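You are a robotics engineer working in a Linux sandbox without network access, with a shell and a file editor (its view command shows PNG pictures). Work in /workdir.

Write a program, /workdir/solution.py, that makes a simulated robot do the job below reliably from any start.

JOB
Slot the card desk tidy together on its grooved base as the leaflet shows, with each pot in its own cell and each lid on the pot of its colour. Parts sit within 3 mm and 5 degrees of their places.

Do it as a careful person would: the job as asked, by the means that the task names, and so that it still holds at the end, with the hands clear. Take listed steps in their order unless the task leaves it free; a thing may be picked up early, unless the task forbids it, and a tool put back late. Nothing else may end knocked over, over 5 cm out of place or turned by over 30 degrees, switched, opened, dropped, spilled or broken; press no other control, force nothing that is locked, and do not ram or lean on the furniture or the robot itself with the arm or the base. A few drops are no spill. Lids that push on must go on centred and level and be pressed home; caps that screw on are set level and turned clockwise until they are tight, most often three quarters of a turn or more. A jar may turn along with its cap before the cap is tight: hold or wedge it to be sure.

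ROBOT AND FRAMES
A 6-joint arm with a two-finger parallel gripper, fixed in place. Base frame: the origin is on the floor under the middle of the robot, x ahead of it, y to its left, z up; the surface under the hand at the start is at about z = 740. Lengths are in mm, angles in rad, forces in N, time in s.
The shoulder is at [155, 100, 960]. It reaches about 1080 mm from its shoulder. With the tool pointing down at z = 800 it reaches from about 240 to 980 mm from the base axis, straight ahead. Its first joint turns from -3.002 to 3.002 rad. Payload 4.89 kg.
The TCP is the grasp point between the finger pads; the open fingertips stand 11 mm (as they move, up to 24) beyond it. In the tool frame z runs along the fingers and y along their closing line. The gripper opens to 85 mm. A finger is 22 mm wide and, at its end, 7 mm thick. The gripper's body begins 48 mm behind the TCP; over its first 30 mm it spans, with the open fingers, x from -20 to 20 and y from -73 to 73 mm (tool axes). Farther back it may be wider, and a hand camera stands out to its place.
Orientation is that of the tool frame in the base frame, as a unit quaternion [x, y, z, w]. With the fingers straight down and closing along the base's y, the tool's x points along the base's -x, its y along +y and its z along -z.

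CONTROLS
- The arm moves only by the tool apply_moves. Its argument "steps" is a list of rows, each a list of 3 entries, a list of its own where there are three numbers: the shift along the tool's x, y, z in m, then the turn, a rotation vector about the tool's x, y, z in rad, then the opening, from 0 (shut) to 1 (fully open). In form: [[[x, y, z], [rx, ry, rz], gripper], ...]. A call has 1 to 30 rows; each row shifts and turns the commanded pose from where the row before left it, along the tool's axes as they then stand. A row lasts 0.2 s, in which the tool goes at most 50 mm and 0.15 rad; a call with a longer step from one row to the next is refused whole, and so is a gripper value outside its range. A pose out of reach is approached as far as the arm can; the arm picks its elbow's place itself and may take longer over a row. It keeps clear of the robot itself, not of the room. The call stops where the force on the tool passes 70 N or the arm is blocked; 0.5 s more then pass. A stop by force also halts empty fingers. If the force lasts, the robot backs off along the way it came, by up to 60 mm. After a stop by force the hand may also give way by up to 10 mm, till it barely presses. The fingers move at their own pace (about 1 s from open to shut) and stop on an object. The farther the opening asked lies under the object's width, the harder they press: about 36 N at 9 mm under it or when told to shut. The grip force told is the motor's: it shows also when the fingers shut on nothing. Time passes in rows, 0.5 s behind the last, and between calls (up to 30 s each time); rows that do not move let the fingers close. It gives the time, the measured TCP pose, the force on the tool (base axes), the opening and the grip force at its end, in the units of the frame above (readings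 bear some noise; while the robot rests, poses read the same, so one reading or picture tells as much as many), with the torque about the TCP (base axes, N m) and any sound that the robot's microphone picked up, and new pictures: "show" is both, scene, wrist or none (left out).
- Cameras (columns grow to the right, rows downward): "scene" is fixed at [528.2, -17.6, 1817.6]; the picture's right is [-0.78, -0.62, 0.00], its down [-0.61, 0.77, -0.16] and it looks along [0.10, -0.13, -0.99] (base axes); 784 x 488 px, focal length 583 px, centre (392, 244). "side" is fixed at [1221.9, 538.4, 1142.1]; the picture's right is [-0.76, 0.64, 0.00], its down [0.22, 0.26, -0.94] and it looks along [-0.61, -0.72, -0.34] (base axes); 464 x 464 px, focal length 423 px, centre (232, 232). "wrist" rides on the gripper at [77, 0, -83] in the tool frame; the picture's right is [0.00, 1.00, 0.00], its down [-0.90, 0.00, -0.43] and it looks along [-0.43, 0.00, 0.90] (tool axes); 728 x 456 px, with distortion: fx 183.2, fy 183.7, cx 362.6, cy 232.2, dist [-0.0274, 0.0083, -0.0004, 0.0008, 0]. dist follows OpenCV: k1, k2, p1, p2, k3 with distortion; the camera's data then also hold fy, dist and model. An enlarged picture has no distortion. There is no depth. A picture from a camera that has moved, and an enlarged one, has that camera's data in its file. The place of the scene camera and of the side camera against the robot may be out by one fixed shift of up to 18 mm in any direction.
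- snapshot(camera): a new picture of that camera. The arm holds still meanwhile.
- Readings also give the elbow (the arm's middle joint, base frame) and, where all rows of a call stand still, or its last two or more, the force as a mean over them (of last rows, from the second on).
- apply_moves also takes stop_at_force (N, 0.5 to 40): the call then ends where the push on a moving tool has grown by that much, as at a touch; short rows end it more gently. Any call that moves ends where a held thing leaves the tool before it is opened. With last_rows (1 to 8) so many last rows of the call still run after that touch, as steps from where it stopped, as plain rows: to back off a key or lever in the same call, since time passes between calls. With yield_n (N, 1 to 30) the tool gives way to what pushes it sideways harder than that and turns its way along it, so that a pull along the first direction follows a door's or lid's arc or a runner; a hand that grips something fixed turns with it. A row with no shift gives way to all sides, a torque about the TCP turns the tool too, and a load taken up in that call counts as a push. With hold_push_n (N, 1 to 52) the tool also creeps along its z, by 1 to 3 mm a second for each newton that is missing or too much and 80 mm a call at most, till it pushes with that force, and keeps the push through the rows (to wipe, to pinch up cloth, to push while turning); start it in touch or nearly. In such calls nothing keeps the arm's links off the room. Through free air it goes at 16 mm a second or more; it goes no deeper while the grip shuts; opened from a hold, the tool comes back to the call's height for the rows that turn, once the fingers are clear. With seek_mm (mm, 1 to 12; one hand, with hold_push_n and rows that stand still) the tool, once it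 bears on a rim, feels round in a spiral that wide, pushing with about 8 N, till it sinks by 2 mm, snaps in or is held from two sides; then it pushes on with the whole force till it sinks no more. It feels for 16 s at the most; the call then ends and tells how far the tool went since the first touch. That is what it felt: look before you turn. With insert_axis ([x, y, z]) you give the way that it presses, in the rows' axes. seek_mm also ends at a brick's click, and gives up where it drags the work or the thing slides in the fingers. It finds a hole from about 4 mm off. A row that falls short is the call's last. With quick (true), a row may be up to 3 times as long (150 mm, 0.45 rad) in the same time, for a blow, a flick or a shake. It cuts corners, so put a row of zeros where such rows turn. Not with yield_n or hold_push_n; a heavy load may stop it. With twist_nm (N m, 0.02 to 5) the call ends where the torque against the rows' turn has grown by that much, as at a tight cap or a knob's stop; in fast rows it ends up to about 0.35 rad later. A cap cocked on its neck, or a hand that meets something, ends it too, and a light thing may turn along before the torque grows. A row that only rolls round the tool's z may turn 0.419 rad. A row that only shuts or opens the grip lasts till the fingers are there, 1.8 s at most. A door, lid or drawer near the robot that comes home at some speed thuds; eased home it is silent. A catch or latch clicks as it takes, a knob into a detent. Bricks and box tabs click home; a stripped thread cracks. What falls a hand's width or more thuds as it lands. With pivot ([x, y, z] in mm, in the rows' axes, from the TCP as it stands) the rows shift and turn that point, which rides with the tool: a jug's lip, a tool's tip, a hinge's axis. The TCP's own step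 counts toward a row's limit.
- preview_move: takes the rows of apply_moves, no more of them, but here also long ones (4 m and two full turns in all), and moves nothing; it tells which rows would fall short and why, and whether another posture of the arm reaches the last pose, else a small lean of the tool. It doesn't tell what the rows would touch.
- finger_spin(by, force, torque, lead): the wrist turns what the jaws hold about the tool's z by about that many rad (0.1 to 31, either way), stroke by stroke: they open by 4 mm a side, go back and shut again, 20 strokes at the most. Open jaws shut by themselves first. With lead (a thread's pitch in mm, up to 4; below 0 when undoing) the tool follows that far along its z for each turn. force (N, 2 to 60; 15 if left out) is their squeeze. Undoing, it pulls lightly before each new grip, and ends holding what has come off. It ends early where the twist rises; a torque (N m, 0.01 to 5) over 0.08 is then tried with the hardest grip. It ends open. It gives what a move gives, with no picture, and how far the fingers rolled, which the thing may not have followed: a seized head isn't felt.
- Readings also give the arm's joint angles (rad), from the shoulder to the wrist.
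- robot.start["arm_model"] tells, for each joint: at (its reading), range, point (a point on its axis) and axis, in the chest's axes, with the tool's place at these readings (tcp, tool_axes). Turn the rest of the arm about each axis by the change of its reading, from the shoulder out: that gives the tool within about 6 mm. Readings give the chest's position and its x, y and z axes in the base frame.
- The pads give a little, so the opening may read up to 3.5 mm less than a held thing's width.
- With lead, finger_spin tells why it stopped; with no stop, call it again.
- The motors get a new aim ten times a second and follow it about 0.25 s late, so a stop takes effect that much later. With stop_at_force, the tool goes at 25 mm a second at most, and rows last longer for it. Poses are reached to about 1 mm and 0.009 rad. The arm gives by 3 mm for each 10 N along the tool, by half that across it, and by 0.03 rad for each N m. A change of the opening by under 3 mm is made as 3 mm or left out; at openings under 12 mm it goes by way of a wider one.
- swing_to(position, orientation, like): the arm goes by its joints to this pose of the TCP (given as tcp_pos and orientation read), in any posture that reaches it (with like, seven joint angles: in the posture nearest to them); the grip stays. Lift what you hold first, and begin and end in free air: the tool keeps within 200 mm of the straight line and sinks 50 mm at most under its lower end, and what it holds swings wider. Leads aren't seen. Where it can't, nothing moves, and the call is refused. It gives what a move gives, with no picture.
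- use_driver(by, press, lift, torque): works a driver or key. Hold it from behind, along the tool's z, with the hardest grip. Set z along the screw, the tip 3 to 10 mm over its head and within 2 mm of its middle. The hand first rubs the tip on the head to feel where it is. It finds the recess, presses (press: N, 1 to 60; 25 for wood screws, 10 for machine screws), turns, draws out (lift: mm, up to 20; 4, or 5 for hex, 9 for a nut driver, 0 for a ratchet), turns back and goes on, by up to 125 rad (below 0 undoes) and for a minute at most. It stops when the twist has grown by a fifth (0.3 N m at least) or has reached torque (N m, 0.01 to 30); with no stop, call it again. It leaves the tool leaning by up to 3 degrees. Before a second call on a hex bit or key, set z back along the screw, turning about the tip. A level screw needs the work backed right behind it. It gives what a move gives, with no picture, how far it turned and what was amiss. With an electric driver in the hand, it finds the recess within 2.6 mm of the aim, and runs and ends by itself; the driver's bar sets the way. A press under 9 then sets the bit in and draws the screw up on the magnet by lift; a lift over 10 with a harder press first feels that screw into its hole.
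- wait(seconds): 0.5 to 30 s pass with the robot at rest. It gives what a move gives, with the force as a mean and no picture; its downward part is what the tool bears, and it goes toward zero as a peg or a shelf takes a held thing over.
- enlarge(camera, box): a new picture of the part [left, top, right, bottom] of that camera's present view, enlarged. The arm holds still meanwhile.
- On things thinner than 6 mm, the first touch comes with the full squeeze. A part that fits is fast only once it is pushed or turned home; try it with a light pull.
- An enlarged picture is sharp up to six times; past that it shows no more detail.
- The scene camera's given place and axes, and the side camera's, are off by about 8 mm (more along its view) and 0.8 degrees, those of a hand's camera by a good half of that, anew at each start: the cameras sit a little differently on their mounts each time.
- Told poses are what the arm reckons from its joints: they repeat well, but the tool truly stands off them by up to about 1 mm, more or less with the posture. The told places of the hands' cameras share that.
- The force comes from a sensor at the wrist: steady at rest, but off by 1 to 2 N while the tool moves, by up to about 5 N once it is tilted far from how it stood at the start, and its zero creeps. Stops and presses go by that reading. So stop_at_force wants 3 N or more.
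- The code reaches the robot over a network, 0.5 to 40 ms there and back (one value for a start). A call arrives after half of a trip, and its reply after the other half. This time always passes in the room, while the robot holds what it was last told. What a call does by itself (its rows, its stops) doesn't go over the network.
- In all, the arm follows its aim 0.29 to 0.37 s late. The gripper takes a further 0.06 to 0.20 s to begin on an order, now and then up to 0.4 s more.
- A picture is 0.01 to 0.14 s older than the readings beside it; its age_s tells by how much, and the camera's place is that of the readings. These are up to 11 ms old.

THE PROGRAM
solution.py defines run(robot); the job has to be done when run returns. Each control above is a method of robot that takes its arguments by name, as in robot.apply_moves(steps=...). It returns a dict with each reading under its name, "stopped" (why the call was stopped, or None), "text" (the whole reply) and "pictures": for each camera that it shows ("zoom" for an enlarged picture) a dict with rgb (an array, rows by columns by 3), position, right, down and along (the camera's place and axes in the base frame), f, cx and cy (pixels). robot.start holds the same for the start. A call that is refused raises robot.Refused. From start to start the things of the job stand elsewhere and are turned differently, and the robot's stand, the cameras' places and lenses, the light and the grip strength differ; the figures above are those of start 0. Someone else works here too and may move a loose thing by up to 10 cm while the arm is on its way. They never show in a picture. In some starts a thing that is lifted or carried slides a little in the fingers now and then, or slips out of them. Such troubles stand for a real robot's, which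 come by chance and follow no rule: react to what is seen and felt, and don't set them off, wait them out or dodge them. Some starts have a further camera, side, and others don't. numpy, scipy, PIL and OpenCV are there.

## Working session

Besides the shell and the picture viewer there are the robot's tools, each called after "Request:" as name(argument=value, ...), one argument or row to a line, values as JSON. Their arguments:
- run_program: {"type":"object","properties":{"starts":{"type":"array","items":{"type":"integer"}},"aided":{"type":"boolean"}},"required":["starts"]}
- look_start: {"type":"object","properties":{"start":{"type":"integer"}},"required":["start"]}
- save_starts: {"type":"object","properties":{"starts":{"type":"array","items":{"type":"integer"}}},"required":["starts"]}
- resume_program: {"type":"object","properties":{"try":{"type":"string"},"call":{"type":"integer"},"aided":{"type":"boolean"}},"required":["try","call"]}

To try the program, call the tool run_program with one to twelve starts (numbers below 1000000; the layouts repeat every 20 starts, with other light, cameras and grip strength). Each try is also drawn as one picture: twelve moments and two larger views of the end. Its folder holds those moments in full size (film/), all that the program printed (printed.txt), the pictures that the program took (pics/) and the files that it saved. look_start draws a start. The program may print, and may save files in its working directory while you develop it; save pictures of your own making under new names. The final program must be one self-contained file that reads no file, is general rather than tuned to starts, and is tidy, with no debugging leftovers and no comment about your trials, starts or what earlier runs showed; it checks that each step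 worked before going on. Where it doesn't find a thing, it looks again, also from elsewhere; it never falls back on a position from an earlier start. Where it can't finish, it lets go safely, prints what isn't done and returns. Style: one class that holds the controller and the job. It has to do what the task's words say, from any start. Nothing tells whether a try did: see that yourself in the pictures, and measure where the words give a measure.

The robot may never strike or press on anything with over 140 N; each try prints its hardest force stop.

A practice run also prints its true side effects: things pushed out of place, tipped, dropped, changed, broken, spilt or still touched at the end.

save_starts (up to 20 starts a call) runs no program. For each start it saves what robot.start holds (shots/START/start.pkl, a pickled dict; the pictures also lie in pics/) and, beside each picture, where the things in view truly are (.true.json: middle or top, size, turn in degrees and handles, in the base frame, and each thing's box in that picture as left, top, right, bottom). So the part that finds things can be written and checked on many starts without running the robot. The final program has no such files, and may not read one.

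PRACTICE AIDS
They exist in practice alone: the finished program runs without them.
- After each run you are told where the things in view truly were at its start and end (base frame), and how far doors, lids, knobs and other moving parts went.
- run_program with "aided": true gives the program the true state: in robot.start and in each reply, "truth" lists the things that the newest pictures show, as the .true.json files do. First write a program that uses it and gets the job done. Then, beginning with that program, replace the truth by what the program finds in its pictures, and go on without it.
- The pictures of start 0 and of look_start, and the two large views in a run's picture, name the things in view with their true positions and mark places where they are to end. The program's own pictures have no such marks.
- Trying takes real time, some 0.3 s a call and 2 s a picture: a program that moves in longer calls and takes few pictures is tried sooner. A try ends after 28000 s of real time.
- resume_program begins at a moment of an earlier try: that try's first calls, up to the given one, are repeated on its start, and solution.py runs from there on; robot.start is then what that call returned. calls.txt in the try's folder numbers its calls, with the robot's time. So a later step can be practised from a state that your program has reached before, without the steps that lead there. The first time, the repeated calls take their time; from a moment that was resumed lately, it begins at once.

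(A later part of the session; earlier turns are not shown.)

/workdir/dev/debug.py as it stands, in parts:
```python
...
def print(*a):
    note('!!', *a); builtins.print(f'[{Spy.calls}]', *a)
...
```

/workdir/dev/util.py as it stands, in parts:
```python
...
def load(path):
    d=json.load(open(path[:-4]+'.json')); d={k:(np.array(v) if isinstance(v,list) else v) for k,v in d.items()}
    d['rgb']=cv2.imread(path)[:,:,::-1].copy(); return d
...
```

```bash
cd /workdir; head -c 29000 dev/src/e_job.py
```

```text
from d_pictures import *


# ---------------------------------------------------------------- the job

TABLE = box(3000, 3000, (0, TABLE_Z))
CLUTTER = box(3000, 3000, (0, 840))  # Loose things stand no higher than this.
LINK_RADIUS = 55.0
STANDOFF, HOVER = 45.0, 25.0
ATTEMPTS = 4


class Setback(Exception):
    """A step did not work."""


class DeskTidy:
    """Controls the robot and builds the desk tidy."""

    def __init__(self, robot):
        self.robot, self.arm = robot, measure_arm(robot.start)
        self.mounts = {"wrist": np.eye(4), "scene": np.eye(4)}
        self.gains = {"wrist": 1.0, "scene": 1.0}
        self.base = self.rack = self.leaflet = self.held = None
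        self.parts = [Record(name=name, form=form, colour=colour, place=place, pose=None, views=[], seated=False)
                      for name, form, colour, place in leaflet_steps()]
        self.rng = np.random.default_rng(0)
        self.setbacks = 0
        self.opening = FULL_GAP
        self.read(robot.start)

    # ------------------------------------------------------------ moving

    def read(self, reply):
        self.tool = pose(reply["tcp_pos"], Rotation.from_quat(reply["orientation"]).as_matrix())
        self.gap = reply["finger_gap"]

    def move(self, poses, gap=None, **guard):
        """Takes the tool through the poses. Tells whether something stopped it."""
        self.opening = self.opening if gap is None else gap
        steps = [twist(inverse(A) @ B) for A, B in zip([self.tool] + poses, poses)]
        rows = [[(step[:3] / 1000).tolist(), step[3:].tolist(), self.opening / FULL_GAP] for step in steps]
        for first in range(0, len(rows), 30):
            reply = self.robot.apply_moves(steps=rows[first:first + 30], **guard)
            self.read(reply)
            if self.held and self.gap < 0.4 * self.held.grip.width:
                self.held.part.pose, self.held.part.views, self.held = None, [], None
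                raise Setback("it slipped out of the fingers")
            if reply["stopped"]:
                return True
        return False

    def go(self, goal, stride=30.0):
        if self.move(line(self.tool, goal, stride) + [goal]):
            raise Setback("the arm was stopped on its way")

    def feel(self, goal, force, stride=4.0):
        """Goes slowly towards goal. Tells whether it met something first."""
        return self.move(line(self.tool, goal, stride), stop_at_force=force)

    def set_gap(self, gap):
        self.move([self.tool], gap)

    def load(self):
        """The boxes of what the hand holds, in the tool's frame."""
        return placed(self.held.pose, [self.held.part.form.bounds]) if self.held else []

    def travel(self, goal, gap=None):
        """Goes up, across above the things on the table, and down to goal."""
        boxes = hand_boxes(max(self.gap, gap or 0)) + self.load()
        obstacles = [CLUTTER] + self.leaflet_boxes(15)
        for level in range(800, 1300, 10):
            start, end = (raised(T, max(0, level - T[2, 3])) for T in (self.tool, goal))
            way = swing(self.arm, start, end, 2)
            if clearance(np.array([start] + way), boxes, [CLUTTER]).min() > 15 and (
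                    clearance(np.array(way), boxes, obstacles).min() > min(
                        10, clearance(np.array([self.tool, goal]), boxes, obstacles[1:]).min() - 1)):
                break
        else:
            raise Setback("there is no free way")
        if start[2, 3] > self.tool[2, 3] + 2:
            self.go(start)
        if self.move(swing(self.arm, self.tool, end) + [end], gap) or apart(self.tool, end)[0] > 10:
            raise Setback("the arm did not get to where it was sent")
        if end[2, 3] > goal[2, 3] + 2 and self.feel(goal, 8, 10.0):
            raise Setback("something is in the way")

    def settle(self, point, target, ways, tolerance):
        """Brings a point of the tool to target along the given ways; the arm's aim goes in coarse steps."""
        for attempt in range(8):
            miss = (target - apply(self.tool, point)) @ ways @ ways.T
            if length(miss) < tolerance + 0.05 * attempt:
                break
            self.move([shifted(self.tool, miss)] * 2)

    def seek(self, way, radius):
        """Feels round for the opening while pushing lightly along way."""
        self.move([self.tool] * 2, hold_push_n=8, seek_mm=radius, insert_axis=(way @ self.tool[:3, :3]).tolist())

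    # ------------------------------------------------------------ what stands where

    def leaflet_boxes(self, margin=0.0):
        if self.leaflet is None:
            return []
        return [(middle, half + margin) for middle, half in placed(self.leaflet, LEAFLET_BOXES)]

    def things(self, *without, base=True):
        """The boxes of all that is known to stand on the table."""
        boxes = placed(self.base, BASE.boxes) * base + placed(self.rack, RACK.boxes)
        for part in self.parts:
            if part.pose is not None and not any(part is other for other in without):
                boxes += placed(part.pose, part.form.model.boxes)
        return boxes

    def room(self, tools, boxes, obstacles):
        """The room round the hand and the arm at each of the tool poses; negative where they cannot be."""
        arm = posture(self.arm, tools)
        room = np.where(arm.reached, distances(arm.links, obstacles).min((1, 2)) - LINK_RADIUS, -1.0)
        room[room > 0] = np.minimum(room[room > 0], clearance(tools[room > 0], boxes, obstacles))
        return room

    # ------------------------------------------------------------ looking

    def look(self, middle, span, camera="wrist"):
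        """A picture, enlarged to show what lies within span of middle."""
        lens = self.robot.start["pictures"][camera]
        eye = self.tool @ CAMERA if camera == "wrist" else make_view(lens).told
        whole = Record(pose=eye @ self.mounts[camera], f=lens["f"], centre=np.array([lens["cx"], lens["cy"]]))
        size = np.array(lens["rgb"].shape[1::-1])
        share = np.clip(2 * span * lens["f"] / max(apply(inverse(whole.pose), middle)[2], 1) / size[1], 1 / 6, 1)
        corner = np.clip(project(whole, middle) - share * size / 2, 0, (1 - share) * size)
        frame = [int(edge) for edge in (*corner, *(corner + share * size))]
        picture = self.robot.enlarge(camera=camera, box=frame)["pictures"]["zoom"]
        screens = finger_boxes(self.gap) + HOUSING + (CAMERA_BOXES if camera == "scene" else [])
        return make_view(picture, self.mounts[camera], self.gains[camera],
                         placed(self.tool, screens) + self.leaflet_boxes())

    def closeup(self, point):
        """A view past the fingertips of what lies round the point."""
        x, y, z = apply(inverse(self.tool), point)
        return self.look(apply(self.tool, (np.clip(x, 10, 30), y, z)), 65)

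    def visit(self, middle, span, earlier=(), subject=None, height=0.0):
        """Looks at a spot with the hand's camera, from a free side and otherwise than the earlier views."""
        boxes, tools = hand_boxes(FULL_GAP) + self.load(), []
        for yaw, pitch in product(np.radians(np.arange(0, 360, 15)), np.radians((20, 10, 0, -10, -20, -30))):
            tool = downward(yaw=yaw, pitch=pitch)
            tool = raised(tool, 858 + height - corners(placed(tool, boxes))[:, 2].min())
            eye = tool @ CAMERA
            tools.append(shifted(tool, middle - eye[:3, 3] - eye[:3, 2] * (middle[2] - eye[2, 3]) / eye[2, 2]))
        tools = np.array(tools)
        eyes, rolls = tools @ CAMERA, posture(self.arm, np.array([self.tool, *tools])).roll
        cost = 3 * np.abs(tools[:, 2, 0]) + 0.4 * np.abs(rolls[1:] - rolls[0])
        cost += 100 * (self.room(tools, boxes, [TABLE] + self.leaflet_boxes(15)) < 15)
        for offset in product((-15, 15), (-15, 15), [0]):
            cost += 2 * hidden(eyes[:, :3, 3], np.tile(middle + offset, (len(eyes), 1)),
                               self.things(subject) + self.leaflet_boxes())
        for view in earlier:
            cost += 4 * np.exp(2 * (np.einsum("nij,ij->n", eyes[:, :3, :3], view.pose[:3, :3]) - 3))
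        if cost.min() >= 100:
            raise Setback("it is out of the camera's reach")
        self.travel(tools[cost.argmin()], None if self.held else FULL_GAP)
        return self.look(middle, span)

    def survey(self):
        """Finds the base, the rack and the leaflet in the scene camera's picture."""
        picture, home = self.robot.start["pictures"]["scene"], self.tool
        for turn in (0.7, -0.7, 1.2, -1.2, None):
            view = make_view(picture)
            base = scan(view, BASE_PATTERN, cast(view, view.centre, BASE_Z), 600, np.radians(np.arange(0, 360, 3)))
            view.gains = self.gains["scene"] = white_balance(view, base.pose)
            rack, leaflet = find_rack(view, base.pose[:3, 3]), find_leaflet(view, base.pose[:3, 3])
            if base.support > 0.45 and rack.support > 0.42 and leaflet.support > 0.3:
                self.base, self.rack, self.leaflet = base.pose, rack.pose, leaflet.pose
                return
            if turn is None:
                raise Setback("the base, the rack and the leaflet are not all in sight")
            self.go(raised(self.tool, max(0, 1080 - self.tool[2, 3])))
            self.move(swing(self.arm, self.tool, flat(0, 0, self.tool[2, 3] - home[2, 3], turn) @ home))
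            picture = self.robot.snapshot(camera="scene")["pictures"]["scene"]

    def calibrate(self):
        """Finds how the hand's camera sits on its mount, and the base's true pose, from views all round it."""
        views, found, guess = [], [], self.base
        while len(found) < 6:
            if len(views) == 10:
                raise Setback("the base is not seen clearly")
            views.append(self.visit(guess[:3, 3], 100 if found else 150, views, height=40 * (len(views) % 2 == 0)))
            if not found:
                yaws = heading(guess) + np.radians(np.arange(-30, 31, 2))
                guess = max((scan(views[-1], BASE_PATTERN, guess[:3, 3] + UP * dz, 130, yaws) for dz in (-12, 0, 12)),
                            key=lambda hit: hit.support).pose
            sighting = fit(views[-1:], BASE, guess, (8, 8, 8, 0.02, 0.02, 0.03), climbs=2)
            if sighting.support > 0.55:
                found.append(sighting)
        matches = [sighting.matches[0] for sighting in found]
        guess = flat(*np.median([s.pose[:2, 3] for s in found], axis=0), BASE_Z, heading(found[0].pose))
        sigma = np.array([10, 10, 10, 0.02, 0.02, 0.02, 10, 10, 1, 0.004, 0.004, 0.05] + [0.4] * 3 * len(matches))

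        def residuals(x):
            x = x * sigma
            for match, sway in zip(matches, x[12:].reshape(-1, 3)):
                match.view.pose = shifted(nudged(match.view.told, x[:6]), sway)
            return misses(matches, nudged(guess, x[6:12]))

        x = solve(residuals, np.zeros(len(sigma)), (100, 40, 15, 5, 2, 1, 1, 1))
        if np.abs(x[12:]).max() > 4 or np.median(np.abs(residuals(x))) > 0.8:
            raise Setback("the views of the base do not agree")
        base = nudged(guess, (x * sigma)[6:12])
        offset = pose((base[:3, 3] - self.base[:3, 3]) * (1, 1, 0))
        self.mounts["wrist"] = nudged(np.eye(4), (x * sigma)[:6])
        self.gains["wrist"] = white_balance(matches[0].view, base)
        self.base, self.rack, self.leaflet = flat(*base[:3, 3], heading(base)), offset @ self.rack, offset @ self.leaflet
        told = make_view(self.robot.start["pictures"]["scene"]).told
        self.mounts["scene"] = inverse(told) @ offset @ told

    def find_walls(self):
        """Measures the rack and notes which wall stands in which lane."""
        lanes = [flat(0, y, 0) for y in LANES]
        model, views = joined([(lane, form.model) for lane, form in zip(lanes, RACKED)]), []
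        for _ in range(3):
            views.append(self.visit(apply(self.rack, (0, 0, 45)), 130, views))
            found = fit(views[-1:], model, self.rack, (8, 8, 1, 0.004, 0.004, 0.03), placed(self.rack, RACK.boxes), 2)
            if found.support > 0.5:
                break
        else:
            raise Setback("the rack is not seen clearly")
        self.rack = flat(*found.pose[:2, 3], BOARD_Z, heading(found.pose))
        for lane, form in zip(lanes, RACKED):
            part = next(part for part in self.parts if part.form is form and part.pose is None)
            part.pose, part.views = self.rack @ lane, views[-1:]

    def notice(self, view):
        """Measures the loose pots and lids that a view of the hand's camera shows."""
        for colour in PAINTS:
            loose = [part for part in self.parts if part.colour == colour and not part.seated]
            for outline in blobs(view, colour_mask(view, colour), 600, 12000):
                if len(shown(view, cast(view, outline, BASE_Z))) < 0.8 * len(outline):
                    continue
                if any(part.colour == colour and part.views and outline_misfit(view, part.form, part.pose, outline) < 2
                       for part in self.parts):
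                    continue
                others = self.things(*loose)
                options = [(recognise(view, part.form, colour, outline, others), part) for part in loose]
                found, part = max(options, key=lambda option: option[0].merit, default=(None, None))
                if part and found.merit > 0.6:
                    part.pose, part.views = found.pose, [view]

    def sightings(self, part):
        """Spots where the scene camera shows the part's colour, the likeliest first."""
        middle = apply(self.base, (120, 0, 0))
        view, spots = self.look(middle, 380, "scene"), []
        known = [centre(other) for other in self.parts if other.colour == part.colour and other.views]
        for outline in blobs(view, colour_mask(view, part.colour), 300, 12000):
            spot = cast(view, outline.mean(0), BASE_Z + 10)
            if len(shown(view, spot[None])) and all(length((spot - other)[:2]) > 25 for other in known):
                spots.append((match_outline(view, part.form, outline)[1][0] + length(spot - middle) / 300, spot))
        return [spot for _, spot in sorted(spots, key=lambda entry: entry[0])]

    def locate(self, part):
        """Looks for a loose pot or lid: where it was, where its colour shows, and then all over the table."""
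        views = []
        spots = [centre(part)] if part.pose is not None else []
        part.pose, part.views = None, []
        for source in (lambda: spots, lambda: self.sightings(part)[:3], lambda: self.sightings(part)[:3]):
            for spot in source():
                views.append(self.visit(spot, 100, views, part))
                self.notice(views[-1])
                if part.views:
                    return
        raise Setback("it is not in sight")

    def take_stock(self):
        """Finds the pots and lids, so that the hand can keep clear of them."""
        for part in self.parts:
            if not part.views:
                with suppress(Setback):
                    self.locate(part)

    def measure(self, part, view, sigma):
        """Refines a part's pose with a new view. Tells whether the view bears it out."""
        others = self.things(part)
        found = fit([view], part.form.model, part.pose, sigma, others)
        share = coverage(view, part.form, part.colour, found.pose, others)
        if found.support < 0.45 or share is not None and share < 0.6:
            return False
        part.pose, part.views = found.pose, [view]
        return True

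    # ------------------------------------------------------------ picking up

    def effort(self, tools, gap, obstacles):
        """How awkward it is to come to each of the tool poses along the fingers; infinite where it can't be done."""
        boxes = hand_boxes(gap)
        stages = [tools @ pose((0, 0, -back)) for back in (0, 15, 30, STANDOFF)]
        stages.append(raised(stages[-1], 70))
        room = np.min([self.room(stage, boxes, obstacles + [TABLE] + self.leaflet_boxes()) for stage in stages], axis=0)
        cost = np.maximum(5 - room, 0) + np.maximum(25 - clearance(tools, boxes, self.leaflet_boxes()), 0) / 5
        cost += 2 * (1 + tools[:, 2, 2]) + np.maximum(np.abs(posture(self.arm, tools).roll) - 2.7, 0) * 10
        return np.where(room > 1, cost, np.inf)

    def placings(self, part, holds, gap):
        """For tool poses in the part's frame, the effort to seat it in each of its turns."""
        goals = np.array([self.base @ part.place @ turn for turn in part.form.turns])
        tools = (goals[None] @ holds[:, None]).reshape(-1, 4, 4)
        efforts = self.effort(tools, gap, self.things(part))
        lifted = posture(self.arm, raised(tools, part.form.entry + HOVER + 60)).reached
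        return np.where(lifted, efforts, np.inf).reshape(len(holds), -1)

    def choose_grip(self, part):
        grips = part.form.grips
        holds, gap = np.array([grip.pose for grip in grips]), max(grip.gap for grip in grips)
        cost = self.effort(part.pose @ holds, gap, self.things()) + self.placings(part, holds, gap).min(1)
        cost += [grip.cost for grip in grips] + self.setbacks * self.rng.uniform(0, 1.5, len(grips))
        if np.isinf(cost.min()):
            raise Setback("there is no way to take hold of it")
        return grips[cost.argmin()]

    def pick(self, part):
        grip = self.choose_grip(part)
        self.travel(backed(part.pose @ grip.pose, STANDOFF), grip.gap)
        view = self.closeup(centre(part))
        if not self.measure(part, view, part.form.play):
            part.views = []
            raise Setback("it is no longer where it was")
        tool = part.pose @ grip.pose
        if apart(backed(tool, STANDOFF), self.tool)[0] > 8:
            raise Setback("it has shifted")
        self.go(backed(tool, STANDOFF - 5))
        if self.feel(tool, 6):
            part.views = []
            raise Setback("the fingers met something")
        self.settle((0, 0, 0), tool[:3, 3], np.eye(3), 1.0)
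        self.set_gap(grip.squeeze)
        if abs(self.gap - grip.width) > 0.6 * min(grip.width, 6):
            part.views = []
            raise Setback("the fingers missed it")
        # The pads square the part up between them.
        askew = twist(inverse(tool) @ self.tool) * (1, 0, 1, 0, 1, part.form is LID)
        self.held = Record(part=part, grip=grip, pose=inverse(nudged(grip.pose, askew)))
        part.pose, part.views = None, []
        self.go(raised(self.tool, 15), 5.0)

    # ------------------------------------------------------------ putting in place

    def check_hold(self, view):
        """Measures how the part sits in the fingers."""
        held, form = self.held, self.held.part.form
        model = joined([(held.pose, form.model)])
        found = fit([view], model, self.tool, (3, 0.5, 3, 0.005, 0.06, 0.05 if form is LID else 0.004), climbs=2)
        if "wall" in form.kind:
            found = fit([view], model, self.tool, (0.1, 0.5, 0.1, 0.005, 0.0005, 0.004))
        held.pose = inverse(self.tool) @ found.pose @ held.pose

    def socket(self, part, view):
        """The part's place, as the things that it goes into are seen to stand."""
        kinds = {"long wall": (), "short wall": ("long wall",), "pot": ("long wall", "short wall"), "lid": ("pot",)}
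        mates = [other for other in self.parts if other.seated and other.form.kind in kinds[part.form.kind]
                 and (part.form is not LID or other.colour == part.colour)]
        back = inverse(part.place)
        model = joined([(back @ other.place, other.form.model) for other in mates] or [(back, BASE)])
        others = self.things(*mates, base=bool(mates)) + placed(self.tool @ self.held.pose, part.form.model.boxes)
        found = fit([view], model, self.base @ part.place, (2, 2, 0.5, 0.003, 0.003, 0.02), others)
        if found.support < 0.4:
            raise Setback("its place is not seen clearly")
        return found.pose

    def tip_in(self, goal):
        """Sets a long wall's near corner into the groove, draws it to the groove's end and lowers the wall."""
        hold = inverse(self.held.pose)
        side = np.sign(apply(hold, (20, 0, 0))[0])
        corner, along = np.array([side * LONG_WALL.half[0], 0, 0]), side * goal[:3, 0]
        point = apply(self.held.pose, corner)
        tilted = goal @ pose(corner, (0, side * np.radians(3.5), 0)) @ pose(-corner) @ hold
        self.go(shifted(tilted, (GROOVE_DEPTH + 4) * UP - 2.5 * along), 10.0)
        self.settle(point, apply(goal, corner), goal[:3, 1:2], 0.2)

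        def height():
            return apply(self.tool, point)[2] - goal[2, 3]

        self.feel(raised(self.tool, 4 - height()), 4, 2.0)
        if height() > GROOVE_DEPTH - 2.5:
            self.seek(-UP, 3)
            if height() > GROOVE_DEPTH - 2.5:
                raise Setback("it did not find the groove")
        self.feel(shifted(self.tool, along * (1.5 + (apply(goal, corner) - apply(self.tool, point)) @ along)), 3, 1.0)
        now = apply(self.tool, point)
        self.go(pose(now + UP * (3 - height()), goal[:3, :3]) @ pose(-corner) @ hold, 4.0)
        self.feel(raised(self.tool, -height() - 3), 6, 2.0)
        if height() > 2.5:
            raise Setback("it did not go down into the groove")
        self.move([shifted(self.tool, 0.5 * UP - along)])

    def push_in(self, goal):
        """Lowers a short wall, a pot or a lid straight into its place."""
        form, point = self.held.part.form, self.held.pose[:3, 3]
        self.go(raised(goal, form.entry + 4) @ inverse(self.held.pose), 10.0)
        self.settle(point, goal[:3, 3], goal[:3, :2], 0.6 if form is SHORT_WALL else 0.35)

        def height():
            return apply(self.tool, point)[2] - goal[2, 3]

        for attempt in range(3):
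            self.feel(raised(self.tool, -height() - 3), form.press, 3.0)
            if height() < 1.8:
                return
            if attempt < 2:
                self.seek(-UP, 3 + attempt)
        raise Setback("it did not go home")

    def release(self):
        part, hold, self.held = self.held.part, self.held, None
        part.pose = self.tool @ hold.pose
        self.set_gap(hold.grip.gap)
        self.go(backed(self.tool, STANDOFF), 10.0)

    def put(self, part):
        form = part.form
        efforts = self.placings(part, inverse(self.held.pose)[None], self.held.grip.gap)[0]
        turn = form.turns[efforts.argmin()]
        goal = self.base @ part.place @ turn
        self.travel(raised(goal, form.entry + HOVER) @ inverse(self.held.pose))
        view = self.closeup(apply(goal, UP * (form.entry + HOVER)))
        self.check_hold(view)
        goal = self.socket(part, view) @ turn
        (self.tip_in if form is LONG_WALL else self.push_in)(goal)
        self.release()
        part.pose = goal
        self.go(raised(self.tool, 40))
        self.inspect(part, self.look(centre(part), 95))

    def inspect(self, part, view):
        """Measures the base and a part on it, and notes whether the part is in its place."""
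        seated = [other for other in self.parts if other.seated]
        found = fit([view], BASE, self.base, (1.5, 1.5, 0.05, 0.0002, 0.0002, 0.01), self.things(base=False))
        if found.support > 0.5 and found.asked > 40:
            for other in seated:
                other.pose = found.pose @ inverse(self.base) @ other.pose
            self.base = found.pose
        if not self.measure(part, view, part.form.play):
            part.views = []
            raise Setback("it is not seen in its place")
        middle = part.form.bounds[0]
        distance, angle = min((apart(self.base @ part.place @ turn @ middle, part.pose @ middle)
                               for turn in part.form.turns), key=lambda error: error[1])
        part.seated = distance < 2.6 and angle < np.radians(2.5 if part.form is LONG_WALL else 4.2)
        if not part.seated:
            raise Setback(f"it sits {distance:.1f} mm and {np.degrees(angle):.1f} degrees off its place")

    # ------------------------------------------------------------ the whole job

    def persist(self, name, step):
        """Does a step until it works."""
        for self.setbacks in range(ATTEMPTS):
            try:
                return step()
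            except (Setback, self.robot.Refused) as trouble:
                print(f"{name}: {trouble}")
        raise Setback(f"gave up on the {name}")

    def install(self, part):
        if not self.held:
            if self.opening < 12:
                self.set_gap(15.0)
            if not part.views:
                self.locate(part)
            self.pick(part)
        self.put(part)

    def run(self):
        try:
            self.survey()
            self.persist("base", self.calibrate)
            self.persist("rack", self.find_walls)
            self.take_stock()
            for part in self.parts:
                self.persist(part.name, lambda: self.install(part))
        except Setback as trouble:
            print(trouble)
        missing = [part.name for part in self.parts if not part.seated]
        print("Not in place: " + ", ".join(missing) if missing else "The desk tidy is complete.")


def run(robot):
    DeskTidy(robot).run()
```

```bash
cd /workdir; cat dev/build.py dev/debug.py dev/exp2.py dev/exp1.py; cat dev/ed.py dev/show.py
```

```text
import sys,re,glob
text=''
for f in sorted(glob.glob('/workdir/dev/src/[a-z]_*.py')):
    s=open(f).read()
    s=re.sub(r'\Afrom [a-z]_\w+ import \*\n','',s)
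    text+=s
if len(sys.argv)>1:
    for name in sys.argv[1:]: text+='\n\n'+open(f'/workdir/dev/{name}.py').read()
open('/workdir/solution.py','w').write(text)
print(len(text.splitlines()),'lines')
import pickle, time, traceback, builtins
LOGFILE = open('log.txt', 'w')
def note(*a, flush=True):
    builtins.print(*a, file=LOGFILE, flush=True)
def print(*a):
    note('!!', *a); builtins.print(f'[{Spy.calls}]', *a)
np.set_printoptions(precision=2, suppress=True, linewidth=200)
DEG = np.array([1, 1, 1, 57.3, 57.3, 57.3])
_fit = fit
LOG, VIEWS = [], {}
def fit(views, model, guess, sigma, others=(), climbs=1):
    r = _fit(views, model, guess, sigma, others, climbs)
    import sys
    caller = sys._getframe(1).f_code.co_name
    LOG.append(dict(caller=caller, views=[(getattr(v, 'n', -1), v.pose, v.gains, v.screens) for v in views], model=model,
                    guess=guess, sigma=sigma, others=list(others), climbs=climbs, pose=r.pose, support=r.support))
    if caller != 'recognise':
        note(f'      fit#{len(LOG) - 1} {caller} pic {[getattr(v, "n", -1) for v in views]} sup {r.support:.2f}/{r.asked}', twist(inverse(guess) @ r.pose) * DEG)
    return r
_recognise = recognise
def recognise(view, form, colour, outline, others):
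    r = _recognise(view, form, colour, outline, others)
    note(f'      recognise pic {view.n} {colour} {form.kind} merit {r.merit:.2f} at', apply(r.pose, form.bounds[0][:3, 3]), f'tilt {np.degrees(np.arccos(r.pose[2, 2])):.0f}')
    return r

class Spy:
    clock = calls = 0
    def __init__(s, robot):
        s.robot, s.start, s.Refused, s.n, s.last = robot, robot.start, robot.Refused, 0, robot.start
    def __getattr__(s, name):
        def call(**k):
            s.n += 1; Spy.calls = s.n
            s.last = getattr(s.robot, name)(**k)
            s.clock = s.last.get('clock', s.clock)
            return s.last
        return call

class Debug(DeskTidy):
    goal = None
    def say(s, *a):
        note(f'[{s.robot.n} t{s.robot.clock:.0f} c{time.process_time():.0f}]', *a, flush=True)
    def move(s, poses, gap=None, **guard):
        try:
            return super().move(poses, gap, **guard)
        finally:
            r = s.robot.last
            if s.goal is not None and s.held:
                s.say('   ', {k: v for k, v in guard.items() if k != 'insert_axis'} or '', 'in goal', twist(inverse(s.goal) @ s.tool @ s.held.pose) * DEG,
                      'F', r['force'], 'gap', r['finger_gap'], (r['stopped'] or '')[:40])
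            elif r['stopped']:
                s.say('    stopped', r['stopped'][:200], s.tool[:3, 3], 'F', r['force'], 'gap', r['finger_gap'])
    def look(s, middle, span, camera='wrist'):
        v = super().look(middle, span, camera); v.n = s.robot.n; VIEWS[v.n] = (v.pose, v.gains, v.screens)
        return v
    def tip_in(s, goal):
        s.goal = goal
        try: super().tip_in(goal)
        finally: s.goal = None
    def push_in(s, goal):
        s.goal = goal
        try: super().push_in(goal)
        finally: s.goal = None
    def choose_grip(s, part):
        g = super().choose_grip(part)
        s.say(part.name, 'at', centre(part), 'grip', g.pose[:3, 3], 'z', g.pose[:3, 2], 'x', g.pose[:3, 0])
        return g
    def calibrate(s):
        super().calibrate()
        s.say('mount', twist(s.mounts['wrist']) * DEG, 'base', twist(s.base) * DEG, 'gains', s.gains)
    def inspect(s, part, view):
        try: super().inspect(part, view)
        finally:
            if part.pose is not None:
                m = part.form.bounds[0]
                e = min((twist(inverse(s.base @ part.place @ m) @ part.pose @ t @ m) for t in part.form.turns), key=lambda e: length(e[3:]))
                s.say('INSPECT', part.name, part.seated, e * DEG)

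JOB = Debug
def run(robot):
    t0 = time.time()
    job = JOB(Spy(robot))
    try:
        job.run()
    except Exception:
        traceback.print_exc(file=__import__('sys').stdout)
    job.say('END real', round(time.time() - t0), 'base', twist(job.base) * DEG if job.base is not None else None)
    plain = lambda x: {k: plain(v) for k, v in vars(x).items()} if isinstance(x, Record) else x
    pickle.dump(dict(log=[{k: plain(v) for k, v in e.items()} for e in LOG], views=VIEWS, mounts=job.mounts, gains=job.gains, base=job.base, rack=job.rack, leaflet=job.leaflet), open('log.pkl', 'wb'))
import os
def run(robot):
    print(list(robot.start.keys()), os.getcwd(), os.path.exists('/workdir/shots/2/start.pkl'))
    now=robot.start
    robot.start=pickle.load(open('/workdir/shots/2/start.pkl','rb'))
    s=Debug(Spy(robot)); s.read(now)
    d=pickle.load(open('/workdir/runs/014_start2/log.pkl','rb'))
    s.mounts,s.gains,s.base,s.rack,s.leaflet=(d[k] for k in ('mounts','gains','base','rack','leaflet'))
    yaw=np.radians(-112); c=np.array([766,-43,760.]); z0=758
    tools=np.array([backed(downward((*c[:2],z0+0.6),yaw+k*np.pi),fingertip(52)) for k in (0,1)])
    tool=tools[np.abs(posture(s.arm,tools).roll).argmin()]
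    s.travel(backed(tool,30),62); s.closeup(c)
    s.feel(raised(tool,-4),4); print('touch',s.tool[2,3]-tool[2,3],s.gap)
    s.move([raised(s.tool,fingertip(50)-fingertip(62)+0.3)]*2)
    s.set_gap(50.5); r=s.robot.last; print('gap',s.gap,r['grip_force'],r['force'],s.tool[2,3]-tool[2,3])
    s.go(raised(s.tool,20),5); print('gap',s.gap,s.robot.last['grip_force']); s.closeup(c+UP*20)
    s.go(raised(s.tool,150)); s.go(s.tool@pose(turn=(0,-0.8,0))); s.look(apply(s.tool,(0,0,20)),100); print('gap',s.gap)
    s.go(s.tool@pose(turn=(0,0.8,0))); s.go(raised(s.tool,-150)); s.feel(raised(s.tool,-25),4); s.set_gap(62); s.go(raised(s.tool,100)); s.look(c,100)
class Exp(Debug):
    def free_spot(s, taken):
        best=None
        pts=np.array([apply(s.base,(x,y,-17)) for x in range(-300,501,20) for y in range(-220,60,20)])
        boxes=s.things()+s.leaflet_boxes()
        d=distances(pts,boxes).min(1)
        for t in taken: d=np.minimum(d,length(pts-t)-60)
        d[(length(pts[:,:2])>850)|(length(pts[:,:2])<450)]=0
        hull=cv2.convexHull(np.float32([centre(p)[:2] for p in s.parts if p.pose is not None]))
        d[[cv2.pointPolygonTest(hull,tuple(map(float,q[:2])),True)<35 for q in pts]]=0
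        return pts[np.argmax(np.minimum(d,110)-length(pts-s.base[:3,3])/50)]
    def truth(s,name,near):
        r=s.robot.snapshot(camera='wrist')
        T=r['truth']; T=T['things'] if isinstance(T,dict) else T
        t=min((t for t in T if t['name']==name),key=lambda t:length(np.array(t['centre'])-near))
        print(t); return t
    def views(s,spot):
        vs=[]
        for _ in range(3): vs.append(s.visit(spot,130,vs,height=30))
        note('VIEWS',[v.n for v in vs])
    def run(s):
        s.survey(); s.calibrate(); s.find_walls(); s.take_stock()
        spot=s.free_spot([]); print('spot',spot)
        p=s.parts[3]; s.pick(p)
        s.travel(flat(*spot[:2],800,heading(s.tool@s.held.pose))@inverse(s.held.pose))
        s.held=None; s.set_gap(15); s.views(spot)
        t=s.truth('short card wall',spot)
        yaw=np.radians(t['yaw']); c=np.array(t['centre'],float); z0=t['foot_top_z'][0]
        tools=np.array([backed(downward((*c[:2],z0+0.6),yaw+k*np.pi),fingertip(42)) for k in (0,1)])
        tool=tools[np.abs(posture(s.arm,tools).roll).argmin()]
        s.travel(backed(tool,30),52); s.closeup(c)
        s.feel(raised(tool,-4),4); print('touch',s.tool[2,3]-tool[2,3],s.gap)
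        s.move([raised(s.tool,fingertip(40)-fingertip(52)+0.4)]); 
        s.set_gap(40.5); print('gap',s.gap,s.robot.last['grip_force'],s.robot.last['force'],s.robot.last['text'][:300])
        s.go(raised(s.tool,20),5); print('gap',s.gap); s.closeup(c+UP*20)
        s.go(raised(s.tool,150)); s.go(s.tool@pose(turn=(0,-0.8,0))); s.look(apply(s.tool,(0,0,20)),100); print('gap',s.gap)
        s.go(s.tool@pose(turn=(0,0.8,0))); s.go(raised(s.tool,-150)); s.feel(raised(s.tool,-25),4); s.set_gap(52); s.go(raised(s.tool,100))
        s.truth('short card wall',spot)
        for k,off in ((0,(0,12,70)),(4,(30,-10,90))):
            p=s.parts[k]; c=centre(p); s.pick(p); s.go(raised(s.tool,off[2])); s.go(shifted(s.tool,s.rack[:3,:3]@(np.array(off)*(1,1,0))))
            s.held=None; s.set_gap(15); s.views(c); s.truth(p.form.kind.replace(' ',' card '),c)
        p=s.parts[1]; s.pick(p); s.travel(raised(s.base@flat(20,10,0,0.4),70)@inverse(s.held.pose)); s.held=None; s.set_gap(15); s.views(s.base[:3,3]); s.truth('long card wall',s.base[:3,3])
JOB=Exp
def edit(p,pairs):
    p='/workdir/dev/'+p;s=open(p).read()
    for a,b in pairs:
        assert s.count(a)==1,(a,s.count(a))
        s=s.replace(a,b)
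    open(p,'w').write(s)
def swap(p,start,end,new):
    p='/workdir/dev/'+p;s=open(p).read()
    assert s.count(start)==1,(start,s.count(start))
    a=s.index(start);b=s.index(end,a+1) if end else len(s)
    open(p,'w').write(s[:a]+new+s[b:])
"""show.py RUN cols scale item...   item = fit number, or pN for the picture of call N"""
import sys,glob,pickle;sys.path[:0]=['/workdir/dev/src','/workdir/dev']
from e_job import *
from util import load
DEG=np.array([1,1,1,57.3,57.3,57.3])
class Run:
    def __init__(s,n):
        n,_,k=str(n).partition('_');s.dir=glob.glob(f'/workdir/runs/{int(n):03d}_start{k or "*"}')[0]
        try: s.d=pickle.load(open(s.dir+'/log.pkl','rb'));s.log=s.d['log']
        except FileNotFoundError: s.d=None
        calls=[int(l.split()[0]) for l in open(s.dir+'/calls.txt') if 'enlarge' in l]
        files=sorted(glob.glob(s.dir+'/pics/*zoom.png'),key=lambda f:int(f.split('/')[-1].split('_')[0]))
        s.files=dict(zip(calls[::-1],files[::-1]))
    def view(s,n):
        v=make_view(load(s.files[n]));v.n=n
        if s.d and 'views' in s.d and n in s.d['views']: v.pose,v.gains,v.screens=s.d['views'][n]
        elif s.d:
            cam='scene' if v.told[2,3]>1400 else 'wrist';v.pose=v.told@s.d['mounts'][cam];v.gains=s.d['gains'][cam]
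        return v
    def entry(s,k):
        e=Record(**s.log[k]);e.model=Record(**e.model);vs=[]
        for n,T,g,sc in e.views:
            v=s.view(n);v.pose,v.gains,v.screens=T,g,sc;vs.append(v)
        e.views=vs;return e
def image(v): return np.clip(255*(v.image/255)**0.75,0,255).astype('u1').copy()
def draw(im,v,model,T,others=(),col=(0,255,0)):
    ch=visible_edges(v,model,T,others,5000)
    for p in project(v,apply(T,model.points[ch])): cv2.circle(im,(int(p[0]*16),int(p[1]*16)),16,col,-1,cv2.LINE_AA,4)
    return im
def sheet(ims,cols,sc,out='/workdir/pics/a.png'):
    H=max(i.shape[0] for i,_ in ims);W=max(i.shape[1] for i,_ in ims);o=[]
    for i,t in ims:
        p=np.zeros((H,W,3),'u1');p[:i.shape[0],:i.shape[1]]=i
        p=cv2.resize(p,None,fx=sc,fy=sc,interpolation=cv2.INTER_AREA if sc<1 else cv2.INTER_CUBIC);cv2.putText(p,t,(3,14),0,0.45,(255,255,0),1);o.append(p)
    while len(o)%cols:o.append(o[0]*0)
    cv2.imwrite(out,np.vstack([np.hstack(o[k:k+cols]) for k in range(0,len(o),cols)])[:,:,::-1])
if __name__=='__main__':
    R=Run(sys.argv[1]);ims=[]
    for a in sys.argv[4:]:
        if a[0]=='p': ims.append((image(R.view(int(a[1:]))),a))
        else:
            e=R.entry(int(a));v=e.views[-1];ims.append((draw(image(v),v,e.model,e.pose,e.others),f'#{a} {e.caller} p{v.n} {e.support:.2f}'))
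    sheet(ims,int(sys.argv[2]),float(sys.argv[3]))
```

```bash
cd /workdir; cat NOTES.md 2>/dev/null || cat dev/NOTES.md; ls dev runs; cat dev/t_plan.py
```

```text
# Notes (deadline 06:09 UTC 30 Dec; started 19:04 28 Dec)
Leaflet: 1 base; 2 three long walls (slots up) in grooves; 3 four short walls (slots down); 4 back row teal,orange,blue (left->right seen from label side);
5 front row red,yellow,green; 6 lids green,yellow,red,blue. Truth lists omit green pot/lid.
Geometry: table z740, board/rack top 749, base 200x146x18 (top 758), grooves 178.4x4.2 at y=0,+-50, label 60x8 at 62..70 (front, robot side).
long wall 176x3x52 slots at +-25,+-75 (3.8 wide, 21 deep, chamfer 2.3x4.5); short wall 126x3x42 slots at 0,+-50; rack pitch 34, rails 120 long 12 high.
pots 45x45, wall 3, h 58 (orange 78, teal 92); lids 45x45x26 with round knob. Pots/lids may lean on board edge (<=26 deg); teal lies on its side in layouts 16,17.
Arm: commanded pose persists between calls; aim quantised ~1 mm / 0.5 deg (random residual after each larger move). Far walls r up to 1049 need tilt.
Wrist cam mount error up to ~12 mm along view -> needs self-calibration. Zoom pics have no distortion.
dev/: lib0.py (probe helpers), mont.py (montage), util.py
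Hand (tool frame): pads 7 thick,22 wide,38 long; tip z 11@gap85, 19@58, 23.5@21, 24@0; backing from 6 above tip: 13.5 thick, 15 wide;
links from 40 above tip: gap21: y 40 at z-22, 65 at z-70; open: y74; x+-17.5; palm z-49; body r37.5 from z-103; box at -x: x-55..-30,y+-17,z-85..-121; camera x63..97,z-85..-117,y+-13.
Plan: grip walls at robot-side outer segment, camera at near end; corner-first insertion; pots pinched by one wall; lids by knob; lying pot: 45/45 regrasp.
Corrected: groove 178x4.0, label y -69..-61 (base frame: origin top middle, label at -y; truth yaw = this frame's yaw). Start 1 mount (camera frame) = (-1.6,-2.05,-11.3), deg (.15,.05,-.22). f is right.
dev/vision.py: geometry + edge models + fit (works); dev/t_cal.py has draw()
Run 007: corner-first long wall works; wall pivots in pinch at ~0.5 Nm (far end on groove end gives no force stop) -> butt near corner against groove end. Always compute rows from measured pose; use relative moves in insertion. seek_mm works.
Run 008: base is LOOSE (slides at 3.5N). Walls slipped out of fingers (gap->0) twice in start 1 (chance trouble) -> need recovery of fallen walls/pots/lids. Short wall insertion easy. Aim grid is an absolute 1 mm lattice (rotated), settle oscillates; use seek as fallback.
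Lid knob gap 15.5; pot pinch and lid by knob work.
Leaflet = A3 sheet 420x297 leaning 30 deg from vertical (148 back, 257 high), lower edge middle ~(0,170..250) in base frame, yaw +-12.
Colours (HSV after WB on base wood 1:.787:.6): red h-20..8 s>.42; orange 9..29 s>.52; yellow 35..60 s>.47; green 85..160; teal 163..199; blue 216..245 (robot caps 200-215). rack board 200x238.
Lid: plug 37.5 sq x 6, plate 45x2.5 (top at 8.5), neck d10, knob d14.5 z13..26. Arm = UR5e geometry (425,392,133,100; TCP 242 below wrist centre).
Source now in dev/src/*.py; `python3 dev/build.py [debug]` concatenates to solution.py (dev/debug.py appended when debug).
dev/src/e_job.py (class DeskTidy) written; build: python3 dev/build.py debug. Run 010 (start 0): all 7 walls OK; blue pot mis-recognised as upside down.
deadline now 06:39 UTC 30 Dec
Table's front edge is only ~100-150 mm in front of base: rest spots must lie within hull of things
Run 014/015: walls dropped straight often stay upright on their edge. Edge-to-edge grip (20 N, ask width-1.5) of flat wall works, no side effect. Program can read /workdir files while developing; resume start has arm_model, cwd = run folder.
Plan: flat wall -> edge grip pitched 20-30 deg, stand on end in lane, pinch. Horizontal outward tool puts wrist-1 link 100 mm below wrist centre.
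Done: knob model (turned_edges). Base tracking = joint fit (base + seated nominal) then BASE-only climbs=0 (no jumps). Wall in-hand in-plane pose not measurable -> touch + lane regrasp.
dev:
build.py
coarse.py
coarse0.pkl
coarse20.pkl
debug.py
ed.py
exp1.py
exp2.py
lib0.py
mont.py
probe.py
show.py
src
src_v1
t_blob.py
t_cal.py
t_coarse.py
t_coarse2.py
t_col.py
t_fit.py
t_hold.py
t_hunt.py
t_leaf.py
t_lid.py
t_plan.py
t_rack.py
t_rails.py
t_scene.py
t_track.py
util.py
vision.py

runs:
002_start1
003_start1
004_start1
005_start1
006_start1
007_start1
008_start1
010_start0
011_start2
011_start3
011_start4
012_start2
012_start4
013_start2
014_start2
015_start2
import sys,time,pickle,json;sys.path.insert(0,'dev/src')
from e_job import *
np.set_printoptions(precision=1,suppress=True,linewidth=170)
C={**pickle.load(open('dev/coarse0.pkl','rb')),**pickle.load(open('dev/coarse20.pkl','rb'))}
def make(s):
    st=pickle.load(open(f'shots/{s}/start.pkl','rb'))
    j=DeskTidy(Record(start=st));b,r,l=C[s]
    t=json.load(open(f'shots/{s}/pics/000_scene.true.json'))['things']
    B=[x for x in t if x['name']=='grooved base'][0]
    off=pose(np.array(B['centre'][:2]+[0])-b.pose[:3,3]*[1,1,0])
    j.base,j.rack,j.leaflet=off@b.pose,off@r.pose,off@l.pose
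    for y,form in zip(LANES,RACKED):
        next(p for p in j.parts if p.form is form and p.pose is None).pose=j.rack@flat(0,y,0)
    for x in t:
        for p in j.parts:
            if p.name==x['name'].replace('card ',''):
                p.pose=flat(*x['centre'],np.radians(x['yaw']))@inverse(p.form.bounds[0])
    return j
if __name__=='__main__':
  for s in range(int(sys.argv[1]),int(sys.argv[2])):
    j=make(s);out=[];t0=time.time()
    for p in j.parts:
        if p.pose is not None:
            try:
                g=j.choose_grip(p);H=g.pose[None]
                out.append(f"{p.name[:5]}:{g.cost:.0f}/{j.effort(p.pose@H,g.gap,j.things())[0]:.0f}/{j.placings(p,H,g.gap).min():.0f}")
            except Setback as e: out.append(p.name+' NONE')
        p.pose=j.base@p.place;p.seated=True
    print(s,' '.join(out),round(time.time()-t0,1),flush=True)
```

```bash
cd /workdir; ls runs/011_start4 runs/011_start4/film | head -40; python3 - <<'E'
import json
t=json.load(open('shots/16/pics/000_scene.true.json'))
for x in t['things']: print({k:v for k,v in x.items() if k not in('box',)})
E
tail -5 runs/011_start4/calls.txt
```

```text
runs/011_start4:
calls.txt
film
film.png
log.pkl
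pics
printed.txt
solution.py

runs/011_start4/film:
00_0s.png
01_27s.png
02_59s.png
03_82s.png
04_124s.png
05_155s.png
06_208s.png
07_261s.png
08_328s.png
09_406s.png
10_537s.png
11_651s.png
{'name': 'grooved base', 'centre': [672.0, -119.0, 749.0], 'size': [200.0, 146.0, 18.0], 'yaw': -146.0, 'tilt': 0, 'foot_top_z': [740.0, 758.0]}
{'name': 'long card wall', 'centre': [887.0, 3.0, 775.0], 'size': [176.0, 3.0, 52.0], 'yaw': -142.0, 'tilt': 0, 'foot_top_z': [749.0, 801.0]}
{'name': 'long card wall', 'centre': [908.0, -23.0, 775.0], 'size': [176.0, 3.0, 52.0], 'yaw': -142.0, 'tilt': 0, 'foot_top_z': [749.0, 801.0]}
{'name': 'long card wall', 'centre': [929.0, -50.0, 775.0], 'size': [176.0, 3.0, 52.0], 'yaw': -142.0, 'tilt': 0, 'foot_top_z': [749.0, 801.0]}
{'name': 'short card wall', 'centre': [803.0, 110.0, 770.0], 'size': [126.0, 3.0, 42.0], 'yaw': -142.0, 'tilt': 0, 'foot_top_z': [749.0, 791.0]}
{'name': 'short card wall', 'centre': [824.0, 83.0, 770.0], 'size': [126.0, 3.0, 42.0], 'yaw': -142.0, 'tilt': 0, 'foot_top_z': [749.0, 791.0]}
{'name': 'short card wall', 'centre': [845.0, 57.0, 770.0], 'size': [126.0, 3.0, 42.0], 'yaw': -142.0, 'tilt': 0, 'foot_top_z': [749.0, 791.0]}
{'name': 'short card wall', 'centre': [866.0, 30.0, 770.0], 'size': [126.0, 3.0, 42.0], 'yaw': -142.0, 'tilt': 0, 'foot_top_z': [749.0, 791.0]}
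{'name': 'teal card pot', 'centre': [514.0, -594.0, 763.0], 'size': [45.0, 45.0, 92.0], 'yaw': -65.0, 'tilt': 90, 'foot_top_z': [740.0, 785.0]}
{'name': 'orange card pot', 'centre': [826.0, -155.0, 779.0], 'size': [45.0, 45.0, 78.0], 'yaw': -30.0, 'tilt': 0, 'foot_top_z': [740.0, 818.0]}
{'name': 'blue card pot', 'centre': [504.0, -335.0, 778.0], 'size': [45.0, 45.0, 58.0], 'yaw': -134.0, 'tilt': 0, 'foot_top_z': [749.0, 807.0]}
{'name': 'blue card lid', 'centre': [225.0, -372.0, 753.0], 'size': [45.0, 45.0, 26.0], 'yaw': -26.0, 'tilt': 0, 'foot_top_z': [740.0, 766.0]}
{'name': 'red card pot', 'centre': [574.0, -250.0, 778.0], 'size': [45.0, 45.0, 58.0], 'yaw': 52.0, 'tilt': 0, 'foot_top_z': [749.0, 807.0]}
{'name': 'red card lid', 'centre': [415.0, -191.0, 753.0], 'size': [45.0, 45.0, 26.0], 'yaw': 122.0, 'tilt': 0, 'foot_top_z': [740.0, 766.0]}
{'name': 'yellow card pot', 'centre': [627.0, -531.0, 769.0], 'size': [45.0, 45.0, 58.0], 'yaw': -155.0, 'tilt': 0, 'foot_top_z': [740.0, 798.0]}
{'name': 'yellow card lid', 'centre': [540.0, -402.0, 762.0], 'size': [45.0, 45.0, 26.0], 'yaw': -118.0, 'tilt': 0, 'foot_top_z': [749.0, 775.0]}
393 646.2 s apply_moves
394 647.5 s apply_moves
395 649.4 s apply_moves
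396 650.6 s apply_moves
397 650.7 s enlarge
```

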